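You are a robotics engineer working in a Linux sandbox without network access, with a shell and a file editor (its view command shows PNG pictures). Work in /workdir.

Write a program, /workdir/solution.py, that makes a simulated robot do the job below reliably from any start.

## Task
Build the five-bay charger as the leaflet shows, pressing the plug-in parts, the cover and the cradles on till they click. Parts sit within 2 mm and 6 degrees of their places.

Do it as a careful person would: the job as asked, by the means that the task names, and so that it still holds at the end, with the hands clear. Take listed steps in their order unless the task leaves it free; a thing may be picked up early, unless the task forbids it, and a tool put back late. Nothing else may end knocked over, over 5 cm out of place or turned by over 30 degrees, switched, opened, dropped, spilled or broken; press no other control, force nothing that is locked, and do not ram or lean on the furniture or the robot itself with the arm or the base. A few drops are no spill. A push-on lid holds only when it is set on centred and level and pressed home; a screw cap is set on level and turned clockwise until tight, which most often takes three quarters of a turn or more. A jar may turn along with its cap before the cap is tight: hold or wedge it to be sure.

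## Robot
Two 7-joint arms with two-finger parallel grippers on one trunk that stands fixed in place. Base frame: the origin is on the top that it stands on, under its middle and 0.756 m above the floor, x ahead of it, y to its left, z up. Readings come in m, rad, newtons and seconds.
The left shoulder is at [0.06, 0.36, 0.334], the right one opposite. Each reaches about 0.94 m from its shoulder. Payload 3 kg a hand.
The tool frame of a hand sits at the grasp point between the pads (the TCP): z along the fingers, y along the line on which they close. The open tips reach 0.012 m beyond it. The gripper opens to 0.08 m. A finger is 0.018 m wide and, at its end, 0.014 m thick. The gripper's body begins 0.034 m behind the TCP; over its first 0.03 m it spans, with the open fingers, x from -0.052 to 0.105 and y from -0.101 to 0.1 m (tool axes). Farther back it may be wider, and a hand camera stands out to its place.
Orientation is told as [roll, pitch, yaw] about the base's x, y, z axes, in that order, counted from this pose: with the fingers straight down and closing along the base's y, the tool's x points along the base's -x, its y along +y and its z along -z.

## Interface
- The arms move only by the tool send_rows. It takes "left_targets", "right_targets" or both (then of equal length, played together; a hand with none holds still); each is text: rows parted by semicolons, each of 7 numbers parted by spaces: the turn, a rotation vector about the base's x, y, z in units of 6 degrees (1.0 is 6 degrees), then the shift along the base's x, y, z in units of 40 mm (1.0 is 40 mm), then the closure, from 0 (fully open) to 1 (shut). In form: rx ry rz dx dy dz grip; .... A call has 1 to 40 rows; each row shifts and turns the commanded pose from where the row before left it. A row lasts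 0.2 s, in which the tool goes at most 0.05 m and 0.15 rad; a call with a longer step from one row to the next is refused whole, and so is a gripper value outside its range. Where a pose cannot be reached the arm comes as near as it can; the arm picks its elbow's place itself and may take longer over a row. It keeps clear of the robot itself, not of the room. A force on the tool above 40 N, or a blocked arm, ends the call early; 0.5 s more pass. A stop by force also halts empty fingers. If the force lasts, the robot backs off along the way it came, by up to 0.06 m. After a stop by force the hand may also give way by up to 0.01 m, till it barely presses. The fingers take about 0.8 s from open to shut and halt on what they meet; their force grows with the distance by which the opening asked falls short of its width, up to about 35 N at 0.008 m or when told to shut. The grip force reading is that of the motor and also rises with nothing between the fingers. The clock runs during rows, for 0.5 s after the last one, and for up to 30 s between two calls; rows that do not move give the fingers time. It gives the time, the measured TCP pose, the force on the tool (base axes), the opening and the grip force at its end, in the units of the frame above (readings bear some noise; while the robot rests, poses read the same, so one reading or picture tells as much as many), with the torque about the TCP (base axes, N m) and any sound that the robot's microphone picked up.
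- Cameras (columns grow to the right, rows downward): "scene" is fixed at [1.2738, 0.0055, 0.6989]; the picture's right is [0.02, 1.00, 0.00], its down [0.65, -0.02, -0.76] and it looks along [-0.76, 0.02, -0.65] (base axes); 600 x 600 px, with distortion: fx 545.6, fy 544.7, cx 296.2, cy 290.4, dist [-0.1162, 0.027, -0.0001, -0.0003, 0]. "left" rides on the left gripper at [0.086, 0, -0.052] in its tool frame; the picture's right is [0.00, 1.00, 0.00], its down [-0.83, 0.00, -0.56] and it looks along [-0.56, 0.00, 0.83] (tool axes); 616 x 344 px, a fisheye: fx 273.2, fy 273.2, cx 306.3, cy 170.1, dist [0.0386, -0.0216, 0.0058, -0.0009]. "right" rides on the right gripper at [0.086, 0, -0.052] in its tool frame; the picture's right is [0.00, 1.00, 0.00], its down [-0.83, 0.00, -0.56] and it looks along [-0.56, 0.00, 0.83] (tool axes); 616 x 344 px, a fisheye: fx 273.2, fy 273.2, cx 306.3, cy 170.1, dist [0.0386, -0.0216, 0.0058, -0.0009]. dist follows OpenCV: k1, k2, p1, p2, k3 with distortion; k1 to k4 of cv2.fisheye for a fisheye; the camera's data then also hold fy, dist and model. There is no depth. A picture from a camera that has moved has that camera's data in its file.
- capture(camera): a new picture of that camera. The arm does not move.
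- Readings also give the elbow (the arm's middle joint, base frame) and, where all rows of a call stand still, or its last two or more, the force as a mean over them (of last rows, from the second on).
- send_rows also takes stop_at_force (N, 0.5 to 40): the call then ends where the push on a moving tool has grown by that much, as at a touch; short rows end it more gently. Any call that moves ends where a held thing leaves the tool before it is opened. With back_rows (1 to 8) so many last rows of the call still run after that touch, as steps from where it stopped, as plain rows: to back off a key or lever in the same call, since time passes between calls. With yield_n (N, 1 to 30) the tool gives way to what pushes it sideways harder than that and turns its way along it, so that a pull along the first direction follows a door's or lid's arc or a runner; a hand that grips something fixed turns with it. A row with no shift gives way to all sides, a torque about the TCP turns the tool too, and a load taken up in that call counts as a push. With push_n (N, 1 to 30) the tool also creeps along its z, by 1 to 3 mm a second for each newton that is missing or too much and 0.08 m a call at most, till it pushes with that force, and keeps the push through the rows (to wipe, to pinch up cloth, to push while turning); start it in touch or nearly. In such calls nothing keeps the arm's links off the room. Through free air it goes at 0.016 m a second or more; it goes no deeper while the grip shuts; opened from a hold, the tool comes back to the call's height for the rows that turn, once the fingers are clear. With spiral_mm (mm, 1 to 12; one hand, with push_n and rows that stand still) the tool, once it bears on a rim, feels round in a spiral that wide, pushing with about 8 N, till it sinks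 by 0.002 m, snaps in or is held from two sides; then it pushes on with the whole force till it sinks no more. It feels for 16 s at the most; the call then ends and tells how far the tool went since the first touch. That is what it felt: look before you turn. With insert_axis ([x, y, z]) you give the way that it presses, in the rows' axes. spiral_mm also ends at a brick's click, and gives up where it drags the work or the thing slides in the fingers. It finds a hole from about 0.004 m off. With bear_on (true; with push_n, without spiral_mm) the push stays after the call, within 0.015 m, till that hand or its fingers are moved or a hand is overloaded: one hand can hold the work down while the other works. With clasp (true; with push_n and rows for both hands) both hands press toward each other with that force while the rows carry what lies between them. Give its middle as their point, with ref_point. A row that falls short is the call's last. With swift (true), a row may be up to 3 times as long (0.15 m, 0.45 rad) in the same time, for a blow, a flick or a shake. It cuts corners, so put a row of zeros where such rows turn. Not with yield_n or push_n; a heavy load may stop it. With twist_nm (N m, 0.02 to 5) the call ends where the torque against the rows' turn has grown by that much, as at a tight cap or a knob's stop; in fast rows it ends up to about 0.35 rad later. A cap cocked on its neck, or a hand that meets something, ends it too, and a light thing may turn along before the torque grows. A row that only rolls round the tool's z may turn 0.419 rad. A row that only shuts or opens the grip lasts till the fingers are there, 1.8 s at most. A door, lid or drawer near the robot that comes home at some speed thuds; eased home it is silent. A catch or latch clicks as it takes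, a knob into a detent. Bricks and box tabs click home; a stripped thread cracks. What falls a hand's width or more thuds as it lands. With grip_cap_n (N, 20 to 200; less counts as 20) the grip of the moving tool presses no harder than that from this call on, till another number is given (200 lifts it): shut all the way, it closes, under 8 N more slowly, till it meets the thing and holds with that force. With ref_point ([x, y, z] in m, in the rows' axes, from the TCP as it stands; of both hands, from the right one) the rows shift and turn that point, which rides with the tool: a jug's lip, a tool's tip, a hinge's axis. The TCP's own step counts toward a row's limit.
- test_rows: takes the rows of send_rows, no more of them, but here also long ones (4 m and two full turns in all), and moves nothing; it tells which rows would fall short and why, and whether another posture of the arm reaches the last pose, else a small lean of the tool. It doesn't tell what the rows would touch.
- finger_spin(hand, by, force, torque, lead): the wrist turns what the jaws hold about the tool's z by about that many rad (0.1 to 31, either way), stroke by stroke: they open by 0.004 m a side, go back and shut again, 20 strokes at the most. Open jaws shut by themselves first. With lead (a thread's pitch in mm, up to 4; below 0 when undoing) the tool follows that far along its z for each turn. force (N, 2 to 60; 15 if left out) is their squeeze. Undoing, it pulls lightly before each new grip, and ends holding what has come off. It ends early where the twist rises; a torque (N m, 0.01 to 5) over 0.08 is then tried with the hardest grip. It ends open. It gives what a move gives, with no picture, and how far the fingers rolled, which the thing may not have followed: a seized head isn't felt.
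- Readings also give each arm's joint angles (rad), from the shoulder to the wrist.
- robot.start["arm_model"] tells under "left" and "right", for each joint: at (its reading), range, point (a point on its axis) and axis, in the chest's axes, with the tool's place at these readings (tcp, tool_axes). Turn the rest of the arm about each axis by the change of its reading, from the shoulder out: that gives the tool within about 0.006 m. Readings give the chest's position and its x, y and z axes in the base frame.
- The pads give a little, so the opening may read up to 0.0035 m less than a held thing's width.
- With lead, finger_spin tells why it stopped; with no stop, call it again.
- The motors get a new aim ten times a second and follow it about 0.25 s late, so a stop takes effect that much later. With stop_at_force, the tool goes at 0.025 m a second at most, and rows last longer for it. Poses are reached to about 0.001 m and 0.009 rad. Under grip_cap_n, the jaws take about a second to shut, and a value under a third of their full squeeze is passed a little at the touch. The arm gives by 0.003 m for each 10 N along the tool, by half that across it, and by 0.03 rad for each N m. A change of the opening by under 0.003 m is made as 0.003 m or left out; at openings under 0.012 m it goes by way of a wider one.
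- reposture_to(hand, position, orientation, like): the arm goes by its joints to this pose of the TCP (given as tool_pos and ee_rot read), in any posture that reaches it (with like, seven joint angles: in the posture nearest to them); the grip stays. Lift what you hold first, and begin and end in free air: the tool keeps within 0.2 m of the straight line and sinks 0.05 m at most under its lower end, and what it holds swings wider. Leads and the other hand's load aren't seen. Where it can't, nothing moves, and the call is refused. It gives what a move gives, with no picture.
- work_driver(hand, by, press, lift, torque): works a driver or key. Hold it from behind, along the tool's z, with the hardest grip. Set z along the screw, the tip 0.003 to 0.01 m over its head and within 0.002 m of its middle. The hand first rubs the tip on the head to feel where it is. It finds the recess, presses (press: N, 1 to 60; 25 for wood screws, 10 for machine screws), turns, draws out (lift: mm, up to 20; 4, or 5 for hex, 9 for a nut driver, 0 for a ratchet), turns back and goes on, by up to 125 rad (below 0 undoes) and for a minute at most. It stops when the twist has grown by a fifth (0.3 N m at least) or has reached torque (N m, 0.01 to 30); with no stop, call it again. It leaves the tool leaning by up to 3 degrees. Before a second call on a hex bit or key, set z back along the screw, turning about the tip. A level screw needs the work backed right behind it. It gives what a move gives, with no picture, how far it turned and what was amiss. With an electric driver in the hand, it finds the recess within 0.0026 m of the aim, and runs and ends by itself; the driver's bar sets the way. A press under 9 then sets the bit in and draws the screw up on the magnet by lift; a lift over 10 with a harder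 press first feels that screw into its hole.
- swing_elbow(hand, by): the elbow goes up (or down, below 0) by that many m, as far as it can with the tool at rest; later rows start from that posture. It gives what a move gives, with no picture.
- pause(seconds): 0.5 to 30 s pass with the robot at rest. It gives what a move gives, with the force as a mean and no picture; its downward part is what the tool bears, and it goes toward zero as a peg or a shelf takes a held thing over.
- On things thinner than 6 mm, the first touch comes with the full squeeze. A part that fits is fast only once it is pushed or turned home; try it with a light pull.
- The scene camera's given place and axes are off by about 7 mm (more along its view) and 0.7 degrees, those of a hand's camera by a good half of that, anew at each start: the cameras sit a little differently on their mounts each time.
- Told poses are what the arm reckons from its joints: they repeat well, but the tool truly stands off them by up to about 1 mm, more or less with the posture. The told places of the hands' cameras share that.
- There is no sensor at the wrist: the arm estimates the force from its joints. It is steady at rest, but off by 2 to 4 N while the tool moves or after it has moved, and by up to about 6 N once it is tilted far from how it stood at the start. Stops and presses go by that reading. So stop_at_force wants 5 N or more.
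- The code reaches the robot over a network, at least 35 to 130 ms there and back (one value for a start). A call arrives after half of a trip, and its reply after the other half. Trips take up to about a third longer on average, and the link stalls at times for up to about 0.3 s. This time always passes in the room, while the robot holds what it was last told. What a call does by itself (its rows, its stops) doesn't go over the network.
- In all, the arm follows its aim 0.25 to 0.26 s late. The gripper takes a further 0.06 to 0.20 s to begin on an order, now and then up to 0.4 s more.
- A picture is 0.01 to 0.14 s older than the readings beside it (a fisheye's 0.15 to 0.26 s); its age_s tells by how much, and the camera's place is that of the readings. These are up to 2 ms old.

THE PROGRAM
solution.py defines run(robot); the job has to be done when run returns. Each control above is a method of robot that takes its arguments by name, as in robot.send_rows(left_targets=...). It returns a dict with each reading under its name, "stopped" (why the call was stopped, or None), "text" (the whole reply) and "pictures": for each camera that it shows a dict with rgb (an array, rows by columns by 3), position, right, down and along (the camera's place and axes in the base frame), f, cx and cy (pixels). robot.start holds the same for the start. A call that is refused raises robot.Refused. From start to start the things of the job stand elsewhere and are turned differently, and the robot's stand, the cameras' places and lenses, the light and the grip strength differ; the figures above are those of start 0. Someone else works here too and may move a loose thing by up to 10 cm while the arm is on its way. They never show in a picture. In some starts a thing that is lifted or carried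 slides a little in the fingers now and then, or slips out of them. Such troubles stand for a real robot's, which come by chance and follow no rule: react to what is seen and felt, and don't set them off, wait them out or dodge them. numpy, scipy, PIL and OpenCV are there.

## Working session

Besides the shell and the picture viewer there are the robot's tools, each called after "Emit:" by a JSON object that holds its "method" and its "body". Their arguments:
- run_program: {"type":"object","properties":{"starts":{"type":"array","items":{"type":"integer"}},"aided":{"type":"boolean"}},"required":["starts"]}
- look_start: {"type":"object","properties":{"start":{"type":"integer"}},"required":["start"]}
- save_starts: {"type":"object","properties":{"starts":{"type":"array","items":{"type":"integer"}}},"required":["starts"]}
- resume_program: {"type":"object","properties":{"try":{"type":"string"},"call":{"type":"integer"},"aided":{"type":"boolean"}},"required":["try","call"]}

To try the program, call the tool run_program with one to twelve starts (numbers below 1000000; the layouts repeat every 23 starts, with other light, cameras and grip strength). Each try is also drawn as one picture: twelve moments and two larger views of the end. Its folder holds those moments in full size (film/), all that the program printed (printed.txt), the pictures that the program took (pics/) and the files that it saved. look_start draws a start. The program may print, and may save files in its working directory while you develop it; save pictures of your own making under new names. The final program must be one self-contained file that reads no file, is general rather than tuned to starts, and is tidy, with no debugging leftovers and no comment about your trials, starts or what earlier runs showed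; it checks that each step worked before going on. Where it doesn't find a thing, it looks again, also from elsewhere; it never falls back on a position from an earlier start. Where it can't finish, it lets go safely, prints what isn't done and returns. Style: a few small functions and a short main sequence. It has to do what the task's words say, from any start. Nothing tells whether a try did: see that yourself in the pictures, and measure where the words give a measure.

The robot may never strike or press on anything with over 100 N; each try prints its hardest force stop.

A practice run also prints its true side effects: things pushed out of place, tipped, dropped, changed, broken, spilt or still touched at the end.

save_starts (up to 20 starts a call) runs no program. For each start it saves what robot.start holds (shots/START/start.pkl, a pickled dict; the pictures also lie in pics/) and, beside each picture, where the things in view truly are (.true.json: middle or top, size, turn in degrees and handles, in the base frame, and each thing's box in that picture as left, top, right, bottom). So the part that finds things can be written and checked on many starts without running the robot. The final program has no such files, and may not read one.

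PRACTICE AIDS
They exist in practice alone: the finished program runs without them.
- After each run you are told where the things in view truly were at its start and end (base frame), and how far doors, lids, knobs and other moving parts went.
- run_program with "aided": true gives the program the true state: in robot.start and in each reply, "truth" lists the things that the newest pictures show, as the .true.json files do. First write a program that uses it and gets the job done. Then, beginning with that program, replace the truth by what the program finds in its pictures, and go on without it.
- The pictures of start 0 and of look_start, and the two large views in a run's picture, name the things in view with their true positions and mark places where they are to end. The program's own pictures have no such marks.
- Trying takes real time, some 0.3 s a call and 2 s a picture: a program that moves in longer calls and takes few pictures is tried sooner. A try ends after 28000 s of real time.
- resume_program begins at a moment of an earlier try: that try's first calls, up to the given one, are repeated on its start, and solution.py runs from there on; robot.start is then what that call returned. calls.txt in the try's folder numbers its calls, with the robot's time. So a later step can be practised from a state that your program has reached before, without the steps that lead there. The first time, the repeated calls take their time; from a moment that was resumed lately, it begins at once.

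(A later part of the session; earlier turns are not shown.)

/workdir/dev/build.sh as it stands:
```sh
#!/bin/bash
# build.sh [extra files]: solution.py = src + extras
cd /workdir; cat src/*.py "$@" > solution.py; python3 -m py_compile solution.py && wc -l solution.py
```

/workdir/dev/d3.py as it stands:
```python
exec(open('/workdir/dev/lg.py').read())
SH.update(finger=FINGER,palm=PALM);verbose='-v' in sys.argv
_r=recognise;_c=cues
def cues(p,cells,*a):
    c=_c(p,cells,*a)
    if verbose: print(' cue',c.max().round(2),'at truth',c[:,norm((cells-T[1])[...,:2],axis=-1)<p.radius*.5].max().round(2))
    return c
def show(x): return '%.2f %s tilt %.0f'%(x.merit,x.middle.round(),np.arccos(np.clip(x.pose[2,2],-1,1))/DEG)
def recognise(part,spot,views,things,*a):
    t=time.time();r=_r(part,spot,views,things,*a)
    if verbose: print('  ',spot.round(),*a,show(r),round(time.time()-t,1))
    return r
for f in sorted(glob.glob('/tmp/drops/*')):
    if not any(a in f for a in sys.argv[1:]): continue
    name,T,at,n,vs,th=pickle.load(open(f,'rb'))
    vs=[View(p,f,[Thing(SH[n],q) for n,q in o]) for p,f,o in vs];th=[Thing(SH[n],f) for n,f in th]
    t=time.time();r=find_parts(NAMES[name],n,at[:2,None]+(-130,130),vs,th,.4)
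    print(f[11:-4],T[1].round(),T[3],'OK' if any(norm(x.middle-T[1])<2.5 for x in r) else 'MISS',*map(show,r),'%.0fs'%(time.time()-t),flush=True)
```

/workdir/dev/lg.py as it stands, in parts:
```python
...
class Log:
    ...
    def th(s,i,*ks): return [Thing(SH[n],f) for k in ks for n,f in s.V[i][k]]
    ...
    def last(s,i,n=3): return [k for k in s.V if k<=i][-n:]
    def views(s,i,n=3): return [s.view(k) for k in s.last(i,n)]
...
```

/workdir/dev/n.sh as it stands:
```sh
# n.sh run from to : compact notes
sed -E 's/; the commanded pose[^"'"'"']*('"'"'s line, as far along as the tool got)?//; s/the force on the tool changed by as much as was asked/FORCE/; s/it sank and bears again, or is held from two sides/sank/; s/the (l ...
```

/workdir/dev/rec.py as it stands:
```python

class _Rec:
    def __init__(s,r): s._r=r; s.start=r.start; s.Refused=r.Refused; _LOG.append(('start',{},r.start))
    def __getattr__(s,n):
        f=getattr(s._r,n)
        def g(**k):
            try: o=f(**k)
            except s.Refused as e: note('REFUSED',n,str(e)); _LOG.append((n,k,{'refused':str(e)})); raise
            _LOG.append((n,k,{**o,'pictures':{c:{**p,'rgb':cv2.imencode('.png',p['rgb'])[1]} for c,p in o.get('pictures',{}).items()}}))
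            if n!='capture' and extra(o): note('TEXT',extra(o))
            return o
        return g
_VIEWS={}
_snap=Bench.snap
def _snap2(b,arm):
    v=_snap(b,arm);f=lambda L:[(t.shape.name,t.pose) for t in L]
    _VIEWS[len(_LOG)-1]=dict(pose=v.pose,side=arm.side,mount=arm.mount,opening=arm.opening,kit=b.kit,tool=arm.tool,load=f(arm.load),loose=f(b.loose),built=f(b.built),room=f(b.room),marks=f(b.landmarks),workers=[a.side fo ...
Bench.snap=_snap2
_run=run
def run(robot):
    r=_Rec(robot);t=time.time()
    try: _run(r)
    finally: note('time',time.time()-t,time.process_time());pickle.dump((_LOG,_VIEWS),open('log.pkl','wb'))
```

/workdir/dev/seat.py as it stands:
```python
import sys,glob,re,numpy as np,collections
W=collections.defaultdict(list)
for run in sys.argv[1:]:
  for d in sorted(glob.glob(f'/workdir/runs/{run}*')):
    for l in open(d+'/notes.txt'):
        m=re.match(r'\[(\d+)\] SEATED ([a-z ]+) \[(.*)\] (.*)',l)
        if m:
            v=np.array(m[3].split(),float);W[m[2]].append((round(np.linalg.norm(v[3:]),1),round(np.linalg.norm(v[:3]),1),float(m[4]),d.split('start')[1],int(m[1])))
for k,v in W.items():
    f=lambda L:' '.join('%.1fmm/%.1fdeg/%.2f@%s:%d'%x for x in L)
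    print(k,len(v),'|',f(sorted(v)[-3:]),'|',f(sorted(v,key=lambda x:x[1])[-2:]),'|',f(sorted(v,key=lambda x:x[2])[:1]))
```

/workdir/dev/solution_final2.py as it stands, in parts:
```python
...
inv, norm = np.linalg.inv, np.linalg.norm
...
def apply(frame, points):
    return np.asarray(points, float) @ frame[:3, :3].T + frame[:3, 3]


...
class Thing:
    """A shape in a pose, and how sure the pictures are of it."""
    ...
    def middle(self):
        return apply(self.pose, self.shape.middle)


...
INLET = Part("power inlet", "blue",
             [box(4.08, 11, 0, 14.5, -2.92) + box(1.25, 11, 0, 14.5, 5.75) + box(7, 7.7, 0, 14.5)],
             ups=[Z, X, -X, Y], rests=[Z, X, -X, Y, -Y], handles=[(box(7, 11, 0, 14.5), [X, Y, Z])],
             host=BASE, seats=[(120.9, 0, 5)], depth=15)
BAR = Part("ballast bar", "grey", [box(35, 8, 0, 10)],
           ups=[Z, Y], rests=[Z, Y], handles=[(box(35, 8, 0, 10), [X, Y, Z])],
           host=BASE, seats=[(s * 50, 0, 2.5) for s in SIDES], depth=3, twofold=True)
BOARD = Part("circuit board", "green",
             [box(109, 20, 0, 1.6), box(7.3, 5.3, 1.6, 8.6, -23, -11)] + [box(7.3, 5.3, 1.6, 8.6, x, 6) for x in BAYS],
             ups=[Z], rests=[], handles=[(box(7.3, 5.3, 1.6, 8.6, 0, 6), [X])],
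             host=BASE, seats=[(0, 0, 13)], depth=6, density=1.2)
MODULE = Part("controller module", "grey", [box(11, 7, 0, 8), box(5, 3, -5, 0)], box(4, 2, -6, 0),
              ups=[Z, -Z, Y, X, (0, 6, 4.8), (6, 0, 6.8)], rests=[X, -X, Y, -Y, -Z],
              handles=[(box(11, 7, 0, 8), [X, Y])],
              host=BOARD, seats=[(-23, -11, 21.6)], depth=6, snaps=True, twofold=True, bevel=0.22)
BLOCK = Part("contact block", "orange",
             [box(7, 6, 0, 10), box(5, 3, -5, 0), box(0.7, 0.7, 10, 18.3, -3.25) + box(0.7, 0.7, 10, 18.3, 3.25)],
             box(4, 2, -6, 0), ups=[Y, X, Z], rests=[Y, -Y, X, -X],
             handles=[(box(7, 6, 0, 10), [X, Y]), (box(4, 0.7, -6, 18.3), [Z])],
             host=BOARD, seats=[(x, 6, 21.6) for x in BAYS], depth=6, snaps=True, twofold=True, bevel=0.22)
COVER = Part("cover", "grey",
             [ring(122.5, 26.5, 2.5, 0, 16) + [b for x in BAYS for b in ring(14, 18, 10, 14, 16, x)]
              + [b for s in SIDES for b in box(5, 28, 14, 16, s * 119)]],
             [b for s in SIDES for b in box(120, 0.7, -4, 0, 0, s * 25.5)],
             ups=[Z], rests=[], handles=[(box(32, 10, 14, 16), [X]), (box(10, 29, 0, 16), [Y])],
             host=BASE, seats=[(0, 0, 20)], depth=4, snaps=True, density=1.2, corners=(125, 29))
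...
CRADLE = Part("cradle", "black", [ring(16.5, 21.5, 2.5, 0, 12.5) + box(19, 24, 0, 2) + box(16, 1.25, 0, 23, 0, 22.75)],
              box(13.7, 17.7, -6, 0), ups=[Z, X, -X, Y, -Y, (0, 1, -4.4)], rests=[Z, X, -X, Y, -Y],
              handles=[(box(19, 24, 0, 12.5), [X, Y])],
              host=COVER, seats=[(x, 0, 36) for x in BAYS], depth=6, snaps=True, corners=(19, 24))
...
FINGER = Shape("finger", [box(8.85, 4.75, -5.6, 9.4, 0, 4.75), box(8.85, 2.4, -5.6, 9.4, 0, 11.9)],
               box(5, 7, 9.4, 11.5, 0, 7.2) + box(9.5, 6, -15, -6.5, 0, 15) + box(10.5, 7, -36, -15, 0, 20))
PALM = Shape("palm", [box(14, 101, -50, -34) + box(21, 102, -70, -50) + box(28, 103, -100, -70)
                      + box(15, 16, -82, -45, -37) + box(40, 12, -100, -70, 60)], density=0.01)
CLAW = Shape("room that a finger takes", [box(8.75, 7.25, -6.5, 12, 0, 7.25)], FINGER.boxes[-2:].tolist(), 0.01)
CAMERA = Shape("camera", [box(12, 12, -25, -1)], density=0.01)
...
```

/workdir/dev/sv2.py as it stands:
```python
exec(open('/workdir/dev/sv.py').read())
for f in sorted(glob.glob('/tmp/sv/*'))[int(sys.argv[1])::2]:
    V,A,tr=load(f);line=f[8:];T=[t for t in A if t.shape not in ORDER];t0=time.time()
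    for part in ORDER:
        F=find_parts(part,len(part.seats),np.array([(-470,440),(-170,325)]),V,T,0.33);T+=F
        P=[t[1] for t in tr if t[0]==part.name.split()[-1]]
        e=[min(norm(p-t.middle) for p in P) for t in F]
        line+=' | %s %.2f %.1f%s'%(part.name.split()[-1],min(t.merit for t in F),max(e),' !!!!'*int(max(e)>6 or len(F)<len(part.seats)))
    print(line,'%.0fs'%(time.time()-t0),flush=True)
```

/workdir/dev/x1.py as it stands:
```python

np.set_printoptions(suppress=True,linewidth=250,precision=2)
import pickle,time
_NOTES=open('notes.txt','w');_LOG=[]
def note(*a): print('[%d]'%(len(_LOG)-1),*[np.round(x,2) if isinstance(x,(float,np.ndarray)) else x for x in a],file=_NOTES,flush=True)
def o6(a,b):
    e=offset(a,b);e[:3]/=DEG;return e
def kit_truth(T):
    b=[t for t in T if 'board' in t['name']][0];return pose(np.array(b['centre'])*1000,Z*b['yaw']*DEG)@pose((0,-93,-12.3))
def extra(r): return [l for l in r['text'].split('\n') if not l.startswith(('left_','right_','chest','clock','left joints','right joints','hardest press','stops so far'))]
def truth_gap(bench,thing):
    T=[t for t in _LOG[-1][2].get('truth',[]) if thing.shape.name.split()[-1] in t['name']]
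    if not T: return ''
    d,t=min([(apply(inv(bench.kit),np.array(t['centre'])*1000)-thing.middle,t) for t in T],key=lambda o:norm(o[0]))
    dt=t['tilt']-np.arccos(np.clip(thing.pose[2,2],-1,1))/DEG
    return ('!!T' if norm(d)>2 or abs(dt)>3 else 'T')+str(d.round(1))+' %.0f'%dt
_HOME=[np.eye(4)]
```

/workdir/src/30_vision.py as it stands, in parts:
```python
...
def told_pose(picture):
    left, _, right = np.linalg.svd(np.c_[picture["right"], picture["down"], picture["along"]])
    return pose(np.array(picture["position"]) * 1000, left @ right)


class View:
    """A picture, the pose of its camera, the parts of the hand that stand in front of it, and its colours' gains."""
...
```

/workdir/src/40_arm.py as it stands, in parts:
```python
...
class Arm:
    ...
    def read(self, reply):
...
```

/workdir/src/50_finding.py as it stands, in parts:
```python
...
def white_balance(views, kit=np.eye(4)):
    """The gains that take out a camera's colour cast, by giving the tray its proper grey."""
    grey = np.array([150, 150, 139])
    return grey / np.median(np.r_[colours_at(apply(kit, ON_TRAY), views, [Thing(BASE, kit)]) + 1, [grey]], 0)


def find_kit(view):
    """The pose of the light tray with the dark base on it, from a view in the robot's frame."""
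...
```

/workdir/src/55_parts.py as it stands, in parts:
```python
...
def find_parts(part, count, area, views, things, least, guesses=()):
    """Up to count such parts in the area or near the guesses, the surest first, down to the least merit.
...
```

```bash
cd /workdir && bash dev/n.sh 051_start6922 70 999 130 | grep -E 'plan|DROP|TROUBLE|SEATED|inspect block' | head -50
cat > dev/sv.py <<'E'
exec(open('/workdir/dev/lg.py').read())
SH.update({x.name:x for x in (FINGER,PALM,CLAW,CAMERA)})
def load(f):
    d=pickle.load(open(f,'rb'));th=lambda L:[Thing(SH[n],p) for n,p in L]
    V=[View(p,q,th(o)) for p,q,o in d['views']];key=lambda v:tuple(v.centre)
    g={k:white_balance([v for v in V if key(v)==k]) for k in set(map(key,V))}
    return [View(v.picture,v.pose,v.own,g[key(v)]) for v in V],th(d['things']),d['truth']
ORDER=(BOARD, COVER, CRADLE, INLET, BLOCK, BAR, MODULE)
E
export OMP_NUM_THREADS=1 OPENBLAS_NUM_THREADS=1; python3 - <<'E'
exec(open('/workdir/dev/sv.py').read())
G=Log('049_start6916');V=G.views(65,15);g=white_balance(V);print(g);V=[View(v.picture,v.pose,v.own,g) for v in V]
T=G.th(65,'marks')+G.th(65,'room')[:1]
for part in ORDER:
    F=find_parts(part,len(part.seats),np.array([(-470,440),(-170,325)]),V,T,0.33);T+=F;print(part.name,[(t.middle.round().tolist(),round(float(t.merit),2)) for t in F])
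E
cat /tmp/s0 /tmp/s1 | sort > /tmp/s_old; (timeout 3000 python3 dev/sv2.py 0 >/tmp/s0 2>&1 &) ; (timeout 3000 python3 dev/sv2.py 1 >/tmp/s1 2>&1 &)
```

```text
[72] inspect block [-181.05 -30.6 13.91] 16 ([-181 , -30.7, 13.9], .75
[78] plan 14.26 left 38.0 [0 0 -6.] twist 0 tilt [30, 60, 50] [-289.59 186.01 23.2] [-0 -.98 .17]
[110] plan 6.65 left 38.0 [-1.5 0 -12.] twist 0 tilt [41, 50, 50] [-200 180 23.] [0 0 -1.]
[149] inspect block [-180.96 -30.65 13.88] 16
[155] inspect block [-180.96 -30.65 13.88] 130
[202] inspect block [-385.58 246.97 -1.98] 16 ([-385.6, 246.6, -1.9], .67
[202] plan 17.67 left 12.0 [1.5 0 -9.] twist 0 tilt [10, 10, 10] [-225.33 -16.92 7.] [1 0 .]
[214] DROP [45.67 176.04 42.84]
[217] TROUBLE the block slipped out of the fingers
[224] inspect block [45.02 177.26 .] 130 ([47.2, 175.5, 7.1], .7
[233] inspect block [47.2 175.52 7.07] 16 ([47.3, 175.4, 7.], .7
[239] plan 4.16 left 58.0 [0 0 -3.] twist 0 tilt [0, 0, 0] [180.03 159.97 4.5] [-0 -.01 1.]
[264] inspect block [47.32 175.45 7.] 16 ([47.5, 176.1, 7.1], .7
[264] plan 18.4 left 12.0 [0 0 -9.] twist 0 tilt [0, 0, 10] [-224.64 -17.32 9.01] [.98 0 -.17]
[273] DROP [-156.91 94.19 39.8]
[276] TROUBLE the block slipped out of the fingers
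[283] inspect block [-156.84 94.7 .] 130 ([-156.2, 93.5, 14.8], .71
[289] inspect block [-156.19 93.5 14.81] 16 ([-156.2, 93.5, 14.7], .76
[295] plan 12.51 left 38.0 [-4.5 0 -3.] twist 0 tilt [30, 60, 50] [-209.59 -26.01 23.2] [0 .98 .17]
[326] plan 5.4 left 38.0 [-3 0 -9.] twist 0 tilt [40, 50, 50] [-180 40 23.] [0 0 -1.]
[364] inspect block [-156.23 93.47 14.75] 16
[370] inspect block [-156.23 93.47 14.75] 130 ([-234.6, 15.9, 6.], .7
[376] inspect block [-234.55 15.92 6.04] 16 ([-234.5, 16 , 6.1], .75
[376] plan 23.06 left 14.0 [-3 0 -11.] twist 0 tilt [10, 10, 10] [-5.33 96.92 6.] [0 1 .]
[402] inspect block [-.42 100.25 6.53] 16 ([-.5, 100.2, 6.1], .66
[402] plan 16.16 left 14.0 [4.5 0 -15.] twist 0 tilt [50, 40, 30] [238 -15.52 8.95] [0 .17 .98]
[429] inspect block [238.21 -16.43 15.31] 16 ([237.5, -16 , 14.3], .77
[429] plan 5.53 left 12.0 [0 0 -10.] twist 0 tilt [0, 0, 0] [-46 6 21.6] [0 0 1.]
[456] SEATED block [-.52 -1.13 .75 -.14 -.01 .43] .6
[462] plan 4.32 left 58.0 [0 0 -7.] twist 0 tilt [2, 0, 0] [0 0 20.] [0 0 1.]
[491] SEATED cover [-.18 .12 .01 -.19 -.13 -.04] .55
[0.8  0.92 1.04]
circuit board [([0.0, 93.0, 12.0], 0.65)]
cover [([0.0, 177.0, 14.0], 0.69)]
cradle [([-219.0, 65.0, 14.0], 0.8), ([-276.0, 179.0, 14.0], 0.75), ([-364.0, 115.0, 10.0], 0.62), ([-115.0, -87.0, 11.0], 0.58), ([-313.0, -81.0, 13.0], 0.58)]
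power inlet [([-232.0, -42.0, 7.0], 0.87)]
contact block [([155.0, 93.0, 6.0], 0.69), ([143.0, -52.0, 6.0], 0.69), ([133.0, 63.0, 6.0], 0.67), ([190.0, -90.0, -2.0], 0.66), ([271.0, -28.0, 6.0], 0.66)]
ballast bar [([-184.0, 164.0, 5.0], 0.8), ([249.0, 209.0, 5.0], 0.79)]
controller module [([309.0, 92.0, 7.0], 0.71)]
```

```bash
cd /workdir && n=0; while pgrep -f sv2.py >/dev/null; do sleep 10; n=$((n+1)); [ $n -gt 55 ] && break; done; cat /tmp/s0 /tmp/s1 | wc -l; cat dev/k2.py
```

```text
19
exec(open('/workdir/dev/lg.py').read())
import json
fs=sorted(f for f in glob.glob('/workdir/runs/0[234]*/pics/*_scene.json') if '/000_' not in f)
R=[]
for f in fs[int(sys.argv[1])::2]:
    p=json.load(open(f));p['rgb']=cv2.imread(f[:-4]+'png')[...,::-1];v=View(p,told_pose(p));s,k=find_kit(v)
    k2=k@pose(TRAY.middle*(1,1,0))@pose(turn=Z*np.pi)@pose(-TRAY.middle*(1,1,0));k2,_=fit([(v, Thing(shape, k2)) for shape in LANDMARKS], k2, spread((1, 1, 3), 12), reaches=WIDE)
    if k[0,0]<0: k,k2=k2,k;print('flipped',f)
    R.append([s]+[g(Thing(x,kk),[v],[]) for kk in (k,k2) for g in (agreement,merit) for x in LANDMARKS[:2]])
R=np.array(R);print(len(R));print(R.min(0),np.median(R,0),R.max(0),sep='\n');print('mean merit right min',R[:,3:5].mean(1).min(),'wrong max',R[:,7:9].mean(1).max(),'agree',R[:,1:3].mean(1).min(),R[:,5:7].mean(1).max())
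```

```bash
cd /workdir && n=0; while pgrep -f 'dev/sv2.py [01]' >/dev/null; do sleep 10; n=$((n+1)); [ $n -gt 55 ] && break; done; cat /tmp/s0 /tmp/s1 | sort > /tmp/s_new; wc -l /tmp/s_new; grep '!!!!' /tmp/s_new; for f in /tmp/s_old /tmp/s_new; do sed 's/ !!!!//g' $f | awk '{for(i=4;i<=28;i+=4){m[i]+=$i;e[i]+=$(i+1)};t+=$NF} END{for(i=4;i<=28;i+=4)printf "%.2f/%.2f ",m[i]/NR,e[i]/NR; print t/NR}'; done
```

```text
38 /tmp/s_new
015_start8 | board 0.73 0.8 | cover 0.70 1.7 | cradle 0.63 1.7 | inlet 0.83 0.7 | block 0.58 1.1 | bar 0.73 1.4 | module 0.62 6.7 !!!! 59s
031_start2308 | board 0.77 0.1 | cover 0.69 1.6 | cradle 0.71 0.4 | inlet 0.84 1.0 | block 0.65 1.3 | bar 0.79 0.5 | module 0.68 6.0 !!!! 25s
0.78/0.99 0.68/1.49 0.57/1.80 0.81/1.14 0.59/1.73 0.75/1.26 0.65/1.41 62.2105
0.78/0.97 0.68/1.49 0.59/1.80 0.81/1.14 0.61/1.67 0.76/1.27 0.65/1.32 56.6842
```

```bash
cd /workdir && export OMP_NUM_THREADS=1 OPENBLAS_NUM_THREADS=1; sed -i 's/^    t=time.time();r=find_parts/    g=white_balance(vs);vs=[View(v.picture,v.pose,v.own,g) for v in vs]\n&/' dev/d3.py; (timeout 560 python3 dev/d3.py _ > /tmp/d3 2>&1 &); cat > dev/k3.py <<'E'
exec(open('/workdir/dev/lg.py').read())
import json
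fs={f.split('/')[3][4:]:f for f in glob.glob('/workdir/runs/0[234]*/pics/*_scene.json') if '/000_' not in f}
R=[]
for f in fs.values():
    p=json.load(open(f));p['rgb']=cv2.imread(f[:-4]+'png')[...,::-1];v=View(p,told_pose(p));s,k=find_kit(v);R.append(s)
    if k[0,0]<0 or s<.4: print('bad',f,s)
print(len(R),np.percentile(R,[0,10,50,100]))
E
timeout 560 python3 dev/k3.py; sleep 100; awk '{c[/OK/]++} END{print c[1],"ok",c[0],"miss"}' /tmp/d3; grep -v OK /tmp/d3 | cut -c1-200
```

```text
74 [0.62 0.72 0.75 0.82]
16 ok  miss
```

```bash
cd /workdir && cat > dev/cams.py <<'E'
import glob,cv2,numpy as np,os
R=[];ran={d.split('start')[1] for d in glob.glob('/workdir/runs/*start*')}
for f in glob.glob('/workdir/shots/*/pics/*left.png')+glob.glob('/workdir/runs/04[28]*/pics/000_left.png'):
    im=cv2.imread(f).astype(np.float32)[20:-20,110:-110];g=im.mean(2)
    noise=np.median(abs(cv2.filter2D(g,-1,np.outer([1,-2,1],[1,-2,1]).astype(np.float32))))/6/.6745
    gr=lambda s:np.hypot(*np.gradient(cv2.GaussianBlur(g,(0,0),s)))
    a,b=gr(.5),gr(2);sharp=np.percentile(a,99.5)/np.percentile(b,99.5)
    px=im.reshape(-1,3);px=np.median(px[(px.min(1)>np.percentile(px.min(1),85))],0)
    n=f.split('/')[3].split('start')[-1];R.append((n+'*'*(n in ran),noise,sharp,np.log(px[2]/px[1]),np.log(px[0]/px[1]),px[1]))
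print(len(R))
for i,k in enumerate(('noise','sharp','r/g','b/g','bright'),1):
    S=sorted(R,key=lambda r:r[i]);print(k,*['%s:%.2f'%(r[0],r[i]) for r in S[:4]],'| %.2f |'%S[len(S)//2][i],*['%s:%.2f'%(r[0],r[i]) for r in S[-4:]])
E
python3 dev/cams.py
```

```text
176
noise 2378:0.33 37:0.41 5*:0.41 4755:0.41 | 0.74 | 104:1.24 3*:1.24 6*:1.32 2346:1.40
sharp 17*:1.69 900017:1.70 510:1.71 2*:1.71 | 2.06 | 31:2.56 34*:2.56 19*:2.56 4962:2.71
r/g 2432:-0.08 511:-0.06 7*:-0.05 2317*:-0.05 | 0.01 | 5054:0.12 2338:0.12 1003:0.13 6916*:0.18
b/g 6916*:-0.19 5054:-0.15 1003:-0.15 2384:-0.14 | -0.07 | 1010:-0.01 23:-0.01 4686*:0.01 2432:0.02
bright 112:124.00 1021:136.00 25:139.00 33:142.00 | 183.00 | 1013:243.00 5008:248.00 4962:248.00 105:254.00
```

```bash
cd /workdir && cat /tmp/d3 | wc -l; pkill -f d3.py; bash dev/build.sh dev/x1.py dev/rec.py
```

```text
17
1733 solution.py
```

Emit:
{"method": "run_program", "body": {"starts": [2346,510,1003,105,112,2432,2338,1013]}}

```text
start 2346: the program ran to its end; ended at 1302 s after 835 calls; force stops 0; side effects: none; picture: runs/052_start2346/film.png
truly, at the start (base frame, m): power inlet middle [0.228, -0.022, 0.012], turned 155.0 degrees; ballast bar middle [0.312, 0.048, 0.01], turned -1.0 degrees; ballast bar middle [0.676, 0.345, 0.01], turned -75.0 degrees; charger circuit board middle [0.537, 0.138, 0.017], turned 37.0 degrees; contact block middle [0.832, 0.179, 0.011], turned -141.0 degrees; contact block middle [0.869, 0.152, 0.002], turned -91.0 degrees; contact block middle [0.712, 0.047, 0.002], turned 149.0 degrees; contact block middle [0.708, 0.167, 0.011], turned 66.0 degrees; contact block middle [0.817, 0.095, 0.002], turned 101.0 degrees; controller module middle [0.749, 0.071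, 0.003], turned 38.0 degrees; charger cover middle [0.487, 0.206, 0.019], turned 37.0 degrees; charger cradle middle [0.473, -0.043, 0.019], turned 26.0 degrees; charger cradle middle [0.407, -0.103, 0.019], turned 37.0 degrees; charger cradle middle [0.391, -0.194, 0.015], turned -53.0 degrees; charger cradle middle [0.314, -0.089, 0.019], turned 24.0 degrees; charger cradle middle [0.381, -0.01, 0.019], turned 66.0 degrees
truly, at the end (base frame, m): power inlet middle [0.689, 0.135, 0.017], turned 37.0 degrees; contact block middle [0.588, 0.068, 0.033], turned 37.0 degrees; contact block middle [0.552, 0.04, 0.033], turned 37.0 degrees; contact block middle [0.515, 0.012, 0.033], turned -143.0 degrees; charger cover middle [0.592, 0.063, 0.031], turned 37.0 degrees; charger cradle middle [0.666, 0.118, 0.051], turned 37.0 degrees; charger cradle middle [0.592, 0.063, 0.051], turned 37.0 degrees; charger cradle middle [0.556, 0.035, 0.051], turned 37.0 degrees; charger cradle middle [0.629, 0.091, 0.051], turned 37.0 degrees; charger cradle middle [0.519, 0.008, 0.051], turned 37.0 degrees
Setback: the contact block slipped out of the fingers.
The charger is built.

start 510: the program ran to its end; ended at 1118 s after 726 calls; force stops 0; side effects: none; picture: runs/052_start510/film.png
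truly, at the start (base frame, m): power inlet middle [0.305, 0.038, 0.011], turned -147.0 degrees; ballast bar middle [0.355, 0.086, 0.008], turned -161.0 degrees; ballast bar middle [0.682, 0.407, 0.008], turned -73.0 degrees; charger circuit board middle [0.56, 0.217, 0.016], turned 52.0 degrees; contact block middle [0.844, 0.238, 0.0], turned -14.0 degrees; contact block middle [0.821, 0.267, 0.005], turned -150.0 degrees; contact block middle [0.776, 0.508, 0.001], turned -51.0 degrees; contact block middle [0.661, 0.362, 0.009], turned 35.0 degrees; contact block middle [0.721, 0.35, 0.009], turned 48.0 degrees; controller module middle [0.841, 0.362, 0.01], turned 175.0 degrees; charger cover middle [0.494, 0.268, 0.017], turned 52.0 degrees; charger cradle middle [0.671, 0.102, 0.018], turned 133.0 degrees; charger cradle middle [0.554, -0.028, 0.018], turned 132.0 degrees; charger cradle middle [0.413, -0.062, 0.018], turned -108.0 degrees; charger cradle middle [0.479, 0.072, 0.018], turned 124.0 degrees; charger cradle middle [0.469, -0.136, 0.018], turned -50.0 degrees
truly, at the end (base frame, m): power inlet middle [0.709, 0.254, 0.016], turned 52.0 degrees; contact block middle [0.63, 0.162, 0.032], turned 52.0 degrees; contact block middle [0.601, 0.126, 0.032], turned 52.0 degrees; contact block middle [0.573, 0.089, 0.032], turned -127.0 degrees; charger cover middle [0.634, 0.158, 0.029], turned 52.0 degrees; charger cradle middle [0.691, 0.231, 0.049], turned 52.0 degrees; charger cradle middle [0.634, 0.158, 0.049], turned 52.0 degrees; charger cradle middle [0.663, 0.195, 0.049], turned 52.0 degrees; charger cradle middle [0.578, 0.086, 0.049], turned 52.0 degrees; charger cradle middle [0.606, 0.122, 0.049], turned 52.0 degrees
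The charger is built.

start 1003: the program ran to its end; ended at 1349 s after 894 calls; force stops 0; side effects: none; picture: runs/052_start1003/film.png
truly, at the start (base frame, m): power inlet middle [0.58, -0.022, 0.01], turned -124.0 degrees; ballast bar middle [0.363, 0.123, 0.013], turned -151.0 degrees; ballast bar middle [0.726, 0.333, 0.013], turned 38.0 degrees; charger circuit board middle [0.553, 0.177, 0.02], turned 34.0 degrees; contact block middle [0.814, 0.27, 0.014], turned 76.0 degrees; contact block middle [0.791, 0.226, 0.014], turned -180.0 degrees; contact block middle [0.709, 0.4, 0.014], turned 89.0 degrees; contact block middle [0.879, 0.157, 0.005], turned 22.0 degrees; contact block middle [0.79, 0.118, 0.006], turned -145.0 degrees; controller module middle [0.928, 0.236, 0.015], turned -84.0 degrees; charger cover middle [0.506, 0.247, 0.022], turned 34.0 degrees; charger cradle middle [0.443, 0.007, 0.022], turned 154.0 degrees; charger cradle middle [0.289, -0.021, 0.022], turned -101.0 degrees; charger cradle middle [0.382, -0.153, 0.02], turned -111.0 degrees; charger cradle middle [0.254, 0.064, 0.022], turned 37.0 degrees; charger cradle middle [0.442, -0.088, 0.022], turned 165.0 degrees
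truly, at the end (base frame, m): power inlet middle [0.705, 0.168, 0.02], turned 34.0 degrees; contact block middle [0.526, 0.054, 0.037], turned -146.0 degrees; contact block middle [0.564, 0.08, 0.037], turned 34.0 degrees; contact block middle [0.602, 0.105, 0.037], turned 34.0 degrees; contact block middle [0.64, 0.131, 0.037], turned -145.0 degrees; charger cover middle [0.605, 0.1, 0.034], turned 34.0 degrees; charger cradle middle [0.681, 0.152, 0.054], turned 34.0 degrees; charger cradle middle [0.605, 0.1, 0.054], turned 35.0 degrees; charger cradle middle [0.529, 0.049, 0.054], turned 34.0 degrees; charger cradle middle [0.567, 0.074, 0.054], turned 33.0 degrees; charger cradle middle [0.643, 0.126, 0.054], turned 34.0 degrees
Setback: the cradle no longer lies where it was.
The charger is built.

start 105: the program ran to its end; ended at 1400 s after 882 calls; force stops 0; side effects: none; picture: runs/052_start105/film.png
truly, at the start (base frame, m): power inlet middle [0.196, 0.034, 0.009], turned -6.0 degrees; ballast bar middle [0.295, 0.026, 0.006], turned 27.0 degrees; ballast bar middle [0.667, 0.299, 0.006], turned 86.0 degrees; charger circuit board middle [0.509, 0.116, 0.014], turned 31.0 degrees; contact block middle [0.768, 0.046, -0.002], turned -114.0 degrees; contact block middle [0.69, 0.2, 0.007], turned 164.0 degrees; contact block middle [0.647, -0.01, 0.0], turned -152.0 degrees; contact block middle [0.808, 0.06, -0.002], turned 84.0 degrees; contact block middle [0.839, 0.079, -0.002], turned 144.0 degrees; controller module middle [0.736, 0.31, 0.008], turned 98.0 degrees; charger cover middle [0.474, 0.195, 0.015], turned 22.0 degrees; charger cradle middle [0.414, -0.076, 0.016], turned 31.0 degrees; charger cradle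 middle [0.345, -0.148, 0.016], turned -108.0 degrees; charger cradle middle [0.454, -0.13, 0.011], turned -59.0 degrees; charger cradle middle [0.357, -0.016, 0.016], turned -3.0 degrees; charger cradle middle [0.236, 0.079, 0.016], turned 76.0 degrees
truly, at the end (base frame, m): power inlet middle [0.661, 0.096, 0.014], turned 31.0 degrees; contact block middle [0.633, 0.086, 0.03], turned 31.0 degrees; contact block middle [0.593, 0.063, 0.03], turned -150.0 degrees; charger cover middle [0.557, 0.034, 0.027], turned 31.0 degrees; charger cradle middle [0.597, 0.058, 0.047], turned 31.0 degrees; charger cradle middle [0.557, 0.034, 0.047], turned 31.0 degrees; charger cradle middle [0.636, 0.081, 0.047], turned 31.0 degrees; charger cradle middle [0.478, -0.012, 0.047], turned 31.0 degrees; charger cradle middle [0.517, 0.011, 0.047], turned 31.0 degrees
Setback: the contact block slipped out of the fingers.
The charger is built.

start 112: the program ran to its end; ended at 1166 s after 792 calls; force stops 0; side effects: none; picture: runs/052_start112/film.png
truly, at the start (base frame, m): power inlet middle [0.383, -0.052, 0.008], turned 51.0 degrees; ballast bar middle [0.355, 0.06, 0.006], turned -76.0 degrees; ballast bar middle [0.634, 0.425, 0.006], turned 84.0 degrees; charger circuit board middle [0.567, 0.197, 0.013], turned 46.0 degrees; contact block middle [0.881, 0.267, -0.001], turned -129.0 degrees; contact block middle [0.768, 0.283, 0.007], turned -56.0 degrees; contact block middle [0.666, 0.471, 0.007], turned -100.0 degrees; contact block middle [0.737, 0.369, 0.007], turned 73.0 degrees; contact block middle [0.796, 0.328, 0.007], turned 0.0 degrees; controller module middle [0.76, 0.185, 0.008], turned -104.0 degrees; charger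 cover middle [0.506, 0.255, 0.015], turned 46.0 degrees; charger cradle middle [0.527, -0.013, 0.015], turned 46.0 degrees; charger cradle middle [0.433, -0.033, 0.015], turned -37.0 degrees; charger cradle middle [0.438, -0.145, 0.015], turned -102.0 degrees; charger cradle middle [0.457, 0.066, 0.015], turned 174.0 degrees; charger cradle middle [0.314, -0.063, 0.012], turned 2.0 degrees
truly, at the end (base frame, m): power inlet middle [0.717, 0.221, 0.013], turned 46.0 degrees; contact block middle [0.631, 0.138, 0.029], turned 46.0 degrees; contact block middle [0.567, 0.071, 0.029], turned -134.0 degrees; contact block middle [0.599, 0.104, 0.029], turned 46.0 degrees; charger cover middle [0.634, 0.133, 0.027], turned 46.0 degrees; charger cradle middle [0.571, 0.067, 0.047], turned 47.0 degrees; charger cradle middle [0.634, 0.133, 0.047], turned 47.0 degrees; charger cradle middle [0.666, 0.167, 0.047], turned 46.0 degrees; charger cradle middle [0.698, 0.2, 0.047], turned 46.0 degrees; charger cradle middle [0.603, 0.1, 0.047], turned 47.0 degrees
The charger is built.

start 2432: the program ran to its end; ended at 2563 s after 1454 calls; force stops 0; side effects: none; picture: runs/052_start2432/film.png
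truly, at the start (base frame, m): power inlet middle [0.467, -0.267, 0.016], turned 29.0 degrees; ballast bar middle [0.464, -0.024, 0.014], turned -146.0 degrees; ballast bar middle [0.845, 0.108, 0.014], turned -86.0 degrees; charger circuit board middle [0.649, -0.049, 0.021], turned 14.0 degrees; contact block middle [0.826, -0.164, 0.015], turned -139.0 degrees; contact block middle [0.889, 0.02, 0.015], turned 55.0 degrees; contact block middle [1.021, 0.029, 0.006], turned -13.0 degrees; contact block middle [0.838, -0.027, 0.015], turned -166.0 degrees; contact block middle [0.807, -0.058, 0.015], turned -30.0 degrees; controller module middle [0.964, 0.084, 0.016], turned 130.0 degrees; charger cover middle [0.629, 0.033, 0.022], turned 14.0 degrees; charger cradle middle [0.503, -0.205, 0.023], turned 14.0 degrees; charger cradle middle [0.434, -0.194, 0.023], turned -111.0 degrees; charger cradle middle [0.371, -0.238, 0.023], turned 14.0 degrees; charger cradle middle [0.764, -0.202, 0.021], turned 142.0 degrees; charger cradle middle [0.328, -0.088, 0.023], turned -114.0 degrees
truly, at the end (base frame, m): power inlet middle [0.793, -0.111, 0.021], turned 14.0 degrees; contact block middle [0.764, -0.112, 0.037], turned -164.0 degrees; contact block middle [0.675, -0.134, 0.037], turned 14.0 degrees; contact block middle [0.63, -0.145, 0.037], turned -166.0 degrees; contact block middle [0.585, -0.156, 0.037], turned -167.0 degrees; contact block middle [0.719, -0.123, 0.037], turned -166.0 degrees; charger cover middle [0.676, -0.14, 0.034], turned 14.0 degrees; charger cradle middle [0.587, -0.161, 0.054], turned 14.0 degrees; charger cradle middle [0.676, -0.14, 0.054], turned 14.0 degrees; charger cradle middle [0.721, -0.129, 0.054], turned 13.0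 degrees; charger cradle middle [0.765, -0.118, 0.054], turned 14.0 degrees; charger cradle middle [0.631, -0.15, 0.054], turned 14.0 degrees
Setback: the power inlet does not go into its seat.
Setback: the cover slipped out of the fingers.
Setback: the contact block slipped out of the fingers.
Setback: the cover slipped out of the fingers.
The charger is built.

start 2338: the program ran to its end; ended at 1471 s after 941 calls; force stops 0; side effects: none; picture: runs/052_start2338/film.png
truly, at the start (base frame, m): power inlet middle [0.276, 0.122, 0.013], turned 125.0 degrees; ballast bar middle [0.375, 0.097, 0.011], turned 174.0 degrees; ballast bar middle [0.735, 0.325, 0.011], turned 36.0 degrees; charger circuit board middle [0.558, 0.174, 0.018], turned 32.0 degrees; contact block middle [0.738, 0.209, 0.012], turned 163.0 degrees; contact block middle [0.834, 0.116, 0.003], turned 19.0 degrees; contact block middle [0.915, 0.184, 0.004], turned -145.0 degrees; contact block middle [0.798, 0.156, 0.012], turned -7.0 degrees; contact block middle [0.836, 0.194, 0.012], turned -54.0 degrees; controller module middle [0.766, 0.414, 0.013], turned -155.0 degrees; charger cover middle [0.542, 0.257, 0.02], turned -145.0 degrees; charger cradle middle [0.495, -0.057, 0.02], turned -145.0 degrees; charger cradle middle [0.44, -0.086, 0.02], turned 118.0 degrees; charger cradle middle [0.349, -0.158, 0.016], turned 162.0 degrees; charger cradle middle [0.244, 0.04, 0.02], turned 123.0 degrees; charger cradle middle [0.674, 0.064, 0.02], turned 122.0 degrees
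truly, at the end (base frame, m): power inlet middle [0.71, 0.161, 0.018], turned 33.0 degrees; contact block middle [0.528, 0.051, 0.035], turned -147.0 degrees; contact block middle [0.567, 0.075, 0.035], turned 33.0 degrees; contact block middle [0.644, 0.125, 0.035], turned -147.0 degrees; contact block middle [0.606, 0.1, 0.035], turned -147.0 degrees; charger cover middle [0.608, 0.096, 0.032], turned 33.0 degrees; charger cradle middle [0.647, 0.12, 0.052], turned 33.0 degrees; charger cradle middle [0.57, 0.071, 0.052], turned 33.0 degrees; charger cradle middle [0.608, 0.096, 0.052], turned 33.0 degrees; charger cradle middle [0.531, 0.046, 0.052], turned 33.0 degrees; charger cradle middle [0.686, 0.145, 0.052], turned 33.0 degrees
Setback: the fingers missed the contact block.
The charger is built.

start 1013: the program ran to its end; ended at 1523 s after 957 calls; force stops 0; side effects: none; picture: runs/052_start1013/film.png
truly, at the start (base frame, m): power inlet middle [0.489, 0.076, 0.01], turned 60.0 degrees; ballast bar middle [0.366, 0.093, 0.008], turned 146.0 degrees; ballast bar middle [0.715, 0.38, 0.008], turned 107.0 degrees; charger circuit board middle [0.587, 0.172, 0.015], turned 33.0 degrees; contact block middle [0.838, 0.12, 0.0], turned 80.0 degrees; contact block middle [0.867, 0.163, 0.009], turned 57.0 degrees; contact block middle [0.822, 0.384, 0.009], turned -46.0 degrees; contact block middle [0.711, 0.266, 0.009], turned 85.0 degrees; contact block middle [0.844, 0.253, 0.009], turned -112.0 degrees; controller module middle [0.865, 0.338, 0.01], turned 51.0 degrees; charger cover middle [0.532, 0.235, 0.017], turned 33.0 degrees; charger cradle middle [0.556, -0.043, 0.018], turned -68.0 degrees; charger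 cradle middle [0.443, -0.061, 0.018], turned 33.0 degrees; charger cradle middle [0.384, -0.172, 0.012], turned 100.0 degrees; charger cradle middle [0.457, 0.041, 0.018], turned 33.0 degrees; charger cradle middle [0.278, 0.036, 0.018], turned 1.0 degrees
truly, at the end (base frame, m): power inlet middle [0.739, 0.162, 0.015], turned 32.0 degrees; contact block middle [0.673, 0.126, 0.032], turned 34.0 degrees; contact block middle [0.711, 0.151, 0.033], turned 34.0 degrees; contact block middle [0.596, 0.075, 0.032], turned 34.0 degrees; contact block middle [0.558, 0.05, 0.032], turned -146.0 degrees; contact block middle [0.634, 0.1, 0.032], turned 33.0 degrees; charger cover middle [0.638, 0.095, 0.029], turned 33.0 degrees; charger cradle middle [0.715, 0.146, 0.049], turned 33.0 degrees; charger cradle middle [0.638, 0.095, 0.049], turned 33.0 degrees; charger cradle middle [0.6, 0.07, 0.049], turned 33.0 degrees; charger cradle middle [0.561, 0.045, 0.049], turned 33.0 degrees; charger cradle middle [0.677, 0.121, 0.049], turned 33.0 degrees
Setback: the ballast bar slipped out of the fingers.
Setback: the contact block slipped out of the fingers.
The circuit board may not sit straight.
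The charger is built.
```

```bash
cd /workdir; bash dev/n.sh 052_start1013 0 9999 140 | grep -E 'SEATED (board|block|cradle|cover)|board end|TROUBLE' ; bash dev/n.sh 052_start1013 0 9999 140 | grep pinch | awk 'NR<=4||NR%15==0'; python3 dev/seat.py 052 | cut -d'|' -f1-2; python3 - <<'E'
import numpy as np
a=np.radians(33.3);R=np.array([[np.cos(a),np.sin(a)],[-np.sin(a),np.cos(a)]])
for p in ([558,50],[596,75],[634,100],[673,126],[711,151]): print((R@(np.array(p)-[638.2,95.4])).round(1),end=' ')
E
```

```text
[152] TROUBLE the ballast bar slipped out of the fingers
[227] SEATED board [.12 -.07 .08 .22 -.39 .12] .7
[327] SEATED block [.81 -.27 -.65 .09 -.24 .55] .64
[372] TROUBLE the block slipped out of the fingers
[445] SEATED block [.06 .58 .26 .32 -.53 .16] .68
[543] SEATED block [1.24 .45 -.14 .54 -.91 -.37] .65
[614] SEATED block [.51 .27 .01 .17 -.2 .45] .65
[681] SEATED block [.99 .56 .73 0 -.23 .52] .66
[687] SEATED board [.71 .09 -.69 .53 -1.59 .2] .75
[687] board end 92.52 -2.64
[702] SEATED board [.96 .24 -.76 .72 -1.49 .13] .73
[702] board end 92.69 -2.64
[717] SEATED board [1.07 .16 -.85 .65 -1.18 .03] .74
[717] board end 92.63 -2.47
[732] SEATED board [.98 .41 -.74 .62 -1.11 .55] .74
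[732] board end 92.58 -2.23
[782] SEATED cover [-.12 -.33 .03 .06 .23 .29] .6
[816] SEATED cradle [-.01 -.08 .12 0 -.13 1.11] .8
[850] SEATED cradle [.46 .06 .08 -.23 -.12 1.06] .79
[882] SEATED cradle [.01 .04 -.09 -.09 -.3 .58] .73
[915] SEATED cradle [-.36 -.26 -.02 -.69 -.08 1.03] .78
[955] SEATED cradle [-.4 .59 .27 .46 -.14 .97] .81
[692] pinch 92.52 [92.97 13.41 30.26] 30.7 [-1.2 -.5 5.9]
[693] pinch 92.52 [91.84 9.85 30.76] 22.3 [3.1 -6.2 4.1]
[707] pinch 92.69 [92.35 12.61 30.65] 30.6 [-1.2 -.5 7.6]
[708] pinch 92.69 [92.17 8.67 31.75] 22.5 [5.7 -5.2 1.9]
power inlet 8 | 0.5mm/1.8deg/0.66@510:104 0.6mm/1.3deg/0.72@112:102 1.0mm/1.4deg/0.68@2432:314 
ballast bar 16 | 0.8mm/0.3deg/0.73@2346:167 0.8mm/0.6deg/0.76@2432:354 0.9mm/0.3deg/0.69@2346:133 
circuit board 19 | 1.4mm/1.3deg/0.74@1013:732 1.7mm/1.0deg/0.75@1013:687 1.7mm/1.2deg/0.73@1013:702 
controller module 8 | 0.6mm/1.2deg/0.62@2338:230 0.6mm/1.8deg/0.57@2432:467 0.7mm/1.9deg/0.57@1003:247 
contact block 40 | 0.6mm/1.1deg/0.64@1013:327 0.6mm/1.4deg/0.66@1013:681 1.1mm/1.3deg/0.65@1013:543 
cover 8 | 0.5mm/0.7deg/0.53@112:617 0.9mm/0.2deg/0.62@2338:751 1.1mm/1.2deg/0.62@510:546 
cradle 40 | 1.5mm/0.5deg/0.84@2338:939 1.5mm/0.6deg/0.84@2338:898 1.6mm/0.4deg/0.76@2346:833 
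[-92.    6.1] [-46.5   6.1] [-1.   6.2] [45.9  6.5] [91.4  6.5] 
```

```bash
cd /workdir && bash dev/n.sh 052_start1013 660 790 150 | grep -v -E 'load'; grep -l pinch runs/*/notes.txt | tr '\n' ' '; for f in $(grep -l pinch runs/0[45]*/notes.txt | grep -v 1013 | tail -5); do echo $f; grep -E 'pinch|board end' $f | cut -c1-90 | head -7; done; python3 - <<'E'
exec(open('/workdir/dev/lg.py').read())
G=Log('052_start1013');K=G.V[G.last(692,1)[0]]['kit']
for i in range(688,696):
    r=G.L[i][2]
    if 'left_tool_pos' in r: print(i,G.L[i][0],apply(inv(K),np.array(r['left_tool_pos'])*1000),r['left_opening'],r['left_ft_force'])
E
```

```text
[663] line [.23 -.06 -.73 1.91 .2 -11.72] .67
[665] line [.18 -.14 -.23 .53 -.44 -.92] .68
[667] line [-.31 .15 .33 -.34 -.12 .37] .67
[668] TEXT ["stop 12: FORCE"]
[668] down [.34 .04 -.33 .67 -.82 5.03] [-.5 0 1.3] 
[669] TEXT ['went: [-.003, .0, -.0026]', 'stop 12: sank']
[670] spiral [.81 -.88 .53 -2.63 -.82 2.63] [.5 -.6 1.4]
[671] TEXT ['heard: snap']
[672] push [.57 -1.04 .53 -2.33 -.92 1.03] [-.8 .8 21.3] True [-.22 .12 -1.]
[681] SEATED block [.99 .56 .73 0 -.23 .52] .66
[687] SEATED board [.71 .09 -.69 .53 -1.59 .2] .75
[687] board end 92.52 -2.64
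[692] pinch 92.52 [92.97 13.41 30.26] 30.7 [-1.2 -.5 5.9]
[693] pinch 92.52 [91.84 9.85 30.76] 22.3 [3.1 -6.2 4.1]
[702] SEATED board [.96 .24 -.76 .72 -1.49 .13] .73
[702] board end 92.69 -2.64
[707] pinch 92.69 [92.35 12.61 30.65] 30.6 [-1.2 -.5 7.6]
[708] pinch 92.69 [92.17 8.67 31.75] 22.5 [5.7 -5.2 1.9]
[717] SEATED board [1.07 .16 -.85 .65 -1.18 .03] .74
[717] board end 92.63 -2.47
[722] pinch 92.63 [92.72 12.71 29.9] 30.4 [-.2 -.5 4.7]
[723] pinch 92.63 [92.01 8.88 30.3] 21.9 [4.1 -4 2.6]
[732] SEATED board [.98 .41 -.74 .62 -1.11 .55] .74
[732] board end 92.58 -2.23
[737] pinch 92.58 [92.41 13.87 27.43] 30.1 [-.1 -.8 .7]
[738] pinch 92.58 [92.56 12.45 29.43] 30.1 [1.2 -1.2 -.5]
[739] pinch 92.58 [92.86 15.48 28.83] 29.8 [-2.7 -.9 8.8]
[740] pinch 92.58 [92.72 13.06 28.03] 29.8 [-1.2 2.7 5.8]
[741] TEXT ['heard: pop']
[741] pinch 92.58 [92.89 14.98 28.83] 29.5 [-2.8 .3 9.8]
[742] pinch 92.58 [92.48 12.15 27.53] 29.4 [.2 2.3 6.8]
[743] pinch 92.58 [92.48 14.53 28.33] 29.3 [-2 1.3 12.]
[744] pinch 92.58 [92.69 13.2 28.03] 27.1 [-.7 1.9 9.7]
[754] inspect cover [-10.67 176.05 14.35] 16 ([-11.2, 175.8, 14.4], .64
[754] plan 4.32 left 58.0 [0 0 -7.] twist 0 tilt [0, 0, 0] [0 0 20.] [0 0 1.]
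[757] last look [-.09 -.19 .06 .33 .08 -.74] .64 .64 209
[759] gripped 58.0 57.4 [-.2 .34 -.08] [-1.1 1.1 3.3]
[764] line [.16 -.03 .15 .23 -.1 -12.55] .7
[766] line [.07 -.05 .15 .02 1.17 .09] .0
[768] line [.18 -.07 -.33 -.42 .11 -.3] .0
[770] line [-.33 .18 .16 .55 -.08 .22] .0
[771] down [-.09 .01 -.05 -.09 -.13 1.28] [-1.1 .6 5.6] 
[772] TEXT ['heard: snap']
[773] push [-.03 -.09 -.05 .01 -.13 .18] [-2.9 .2 20.5] True [-.23 .1 -1.]
[782] SEATED cover [-.12 -.33 .03 .06 .23 .29] .6
[788] inspect cradle [-144.27 -69.37 14.38] 16 ([-144.2, -70.1, 14.2], .68
[788] plan 4.4 left 48.0 [0 0 -8.] twist 0 tilt [0, 0, 0] [92 0 36.] [0 0 1.]
runs/022_start1/notes.txt runs/023_start1/notes.txt runs/024_start1/notes.txt runs/025_start1/notes.txt runs/026_start17/notes.txt runs/027_start57/notes.txt runs/052_start1013/notes.txt 688 send_rows [-27.91 -94.59 155.2 ] 0.0405 [0.4, 0.2, -0.1]
689 reposture_to [92.63 14.14 57.4 ] 0.0405 [-0.2, 0.3, 0.2]
691 send_rows [93.13 13.81 30.  ] 0.0404 [-1.8, 1.3, 6.3]
692 send_rows [92.5  12.67 30.3 ] 0.0307 [-1.2, -0.5, 5.9]
693 send_rows [91.36  9.11 30.8 ] 0.0223 [3.1, -6.2, 4.1]
694 send_rows [91.97  9.67 30.8 ] 0.0325 [0.0, 0.4, 1.2]
695 send_rows [92.07 10.56 63.5 ] 0.0325 [-0.4, 1.5, -0.5]
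```

```bash
cd /workdir && grep -H "heard.*pop" runs/*/notes.txt | cut -c1-100; bash dev/n.sh 052_start1013 790 820 150 | grep -E 'TEXT|push'; grep -h -o "heard: [a-z ,;]*" runs/0[3-5]*/notes.txt | sort | uniq -c | sort -rn | head; for f in runs/025_start1 runs/026_start17 runs/027_start57; do echo $f; grep -E 'pinch|board end' $f/notes.txt | cut -c1-90 | awk 'NR<=3||/board/'; grep -c pinch $f/notes.txt; done; grep -h 'board end' runs/0[3-5]*/notes.txt | awk '{print $5}' | sort -n | head -12 | tr '\n' ' '; grep -h 'board end' runs/0[3-5]*/notes.txt | wc -l
```

```text
runs/011_start6/notes.txt:[636] TEXT ['the left tool went since the first touch: [-0.0023, -0.0004, 
runs/011_start6/notes.txt:[671] TEXT ['the left tool went since the first touch: [-0.002, 0.001, -0.
runs/016_start1/notes.txt:[804] TEXT ['heard: pop']
runs/016_start1/notes.txt:[972] TEXT ['the left tool went since the first touch: [0.0005, 0.0018, -0
runs/024_start1/notes.txt:[27] TEXT ['heard: pop']
runs/025_start1/notes.txt:[12] TEXT ['heard: pop']
runs/027_start57/notes.txt:[563] TEXT ['heard: pop']
runs/052_start1013/notes.txt:[741] TEXT ['heard: pop']
[806] TEXT ['heard: snap']
[807] push [-.06 -.35 -.22 1.03 .01 .94] [-1.8 .8 20.6] True [-.24 .08 -1.]
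    396 heard: snap
      2 heard: thud
      1 heard: pop
runs/025_start1
[5] pinch 92 1 [ 0.11 -0.11 -0.09 -0.41 -1.07  0.22] 31.2 [-1.5 -0.3  0.5]
1
runs/026_start17
[6] board end 92.6 1.34
[14] pinch 92.6 -1.0 [ 0.69 -0.29  0.17  0.61 11.76  5.02] 11.4 [-4.  19.   9.7]
[24] board end 92.54 -0.57
1
runs/027_start57
[552] board end 92.12 -2.31
[557] pinch 92.12 [ 0.17 -0.29  0.16 -0.09 -0.53  0.14] 30.3 [-2.2 -1.4  1.6]
[558] pinch 92.12 [ 4.18  0.12  0.09 -0.39 -1.86  1.74] 30.0 [ 0.4 -0.1 -2.9]
[572] board end -92.05 0.39
7
-2.64 -2.64 -2.47 -2.23 -0.72 -0.7 -0.66 -0.62 -0.62 -0.57 -0.52 -0.52 35
```

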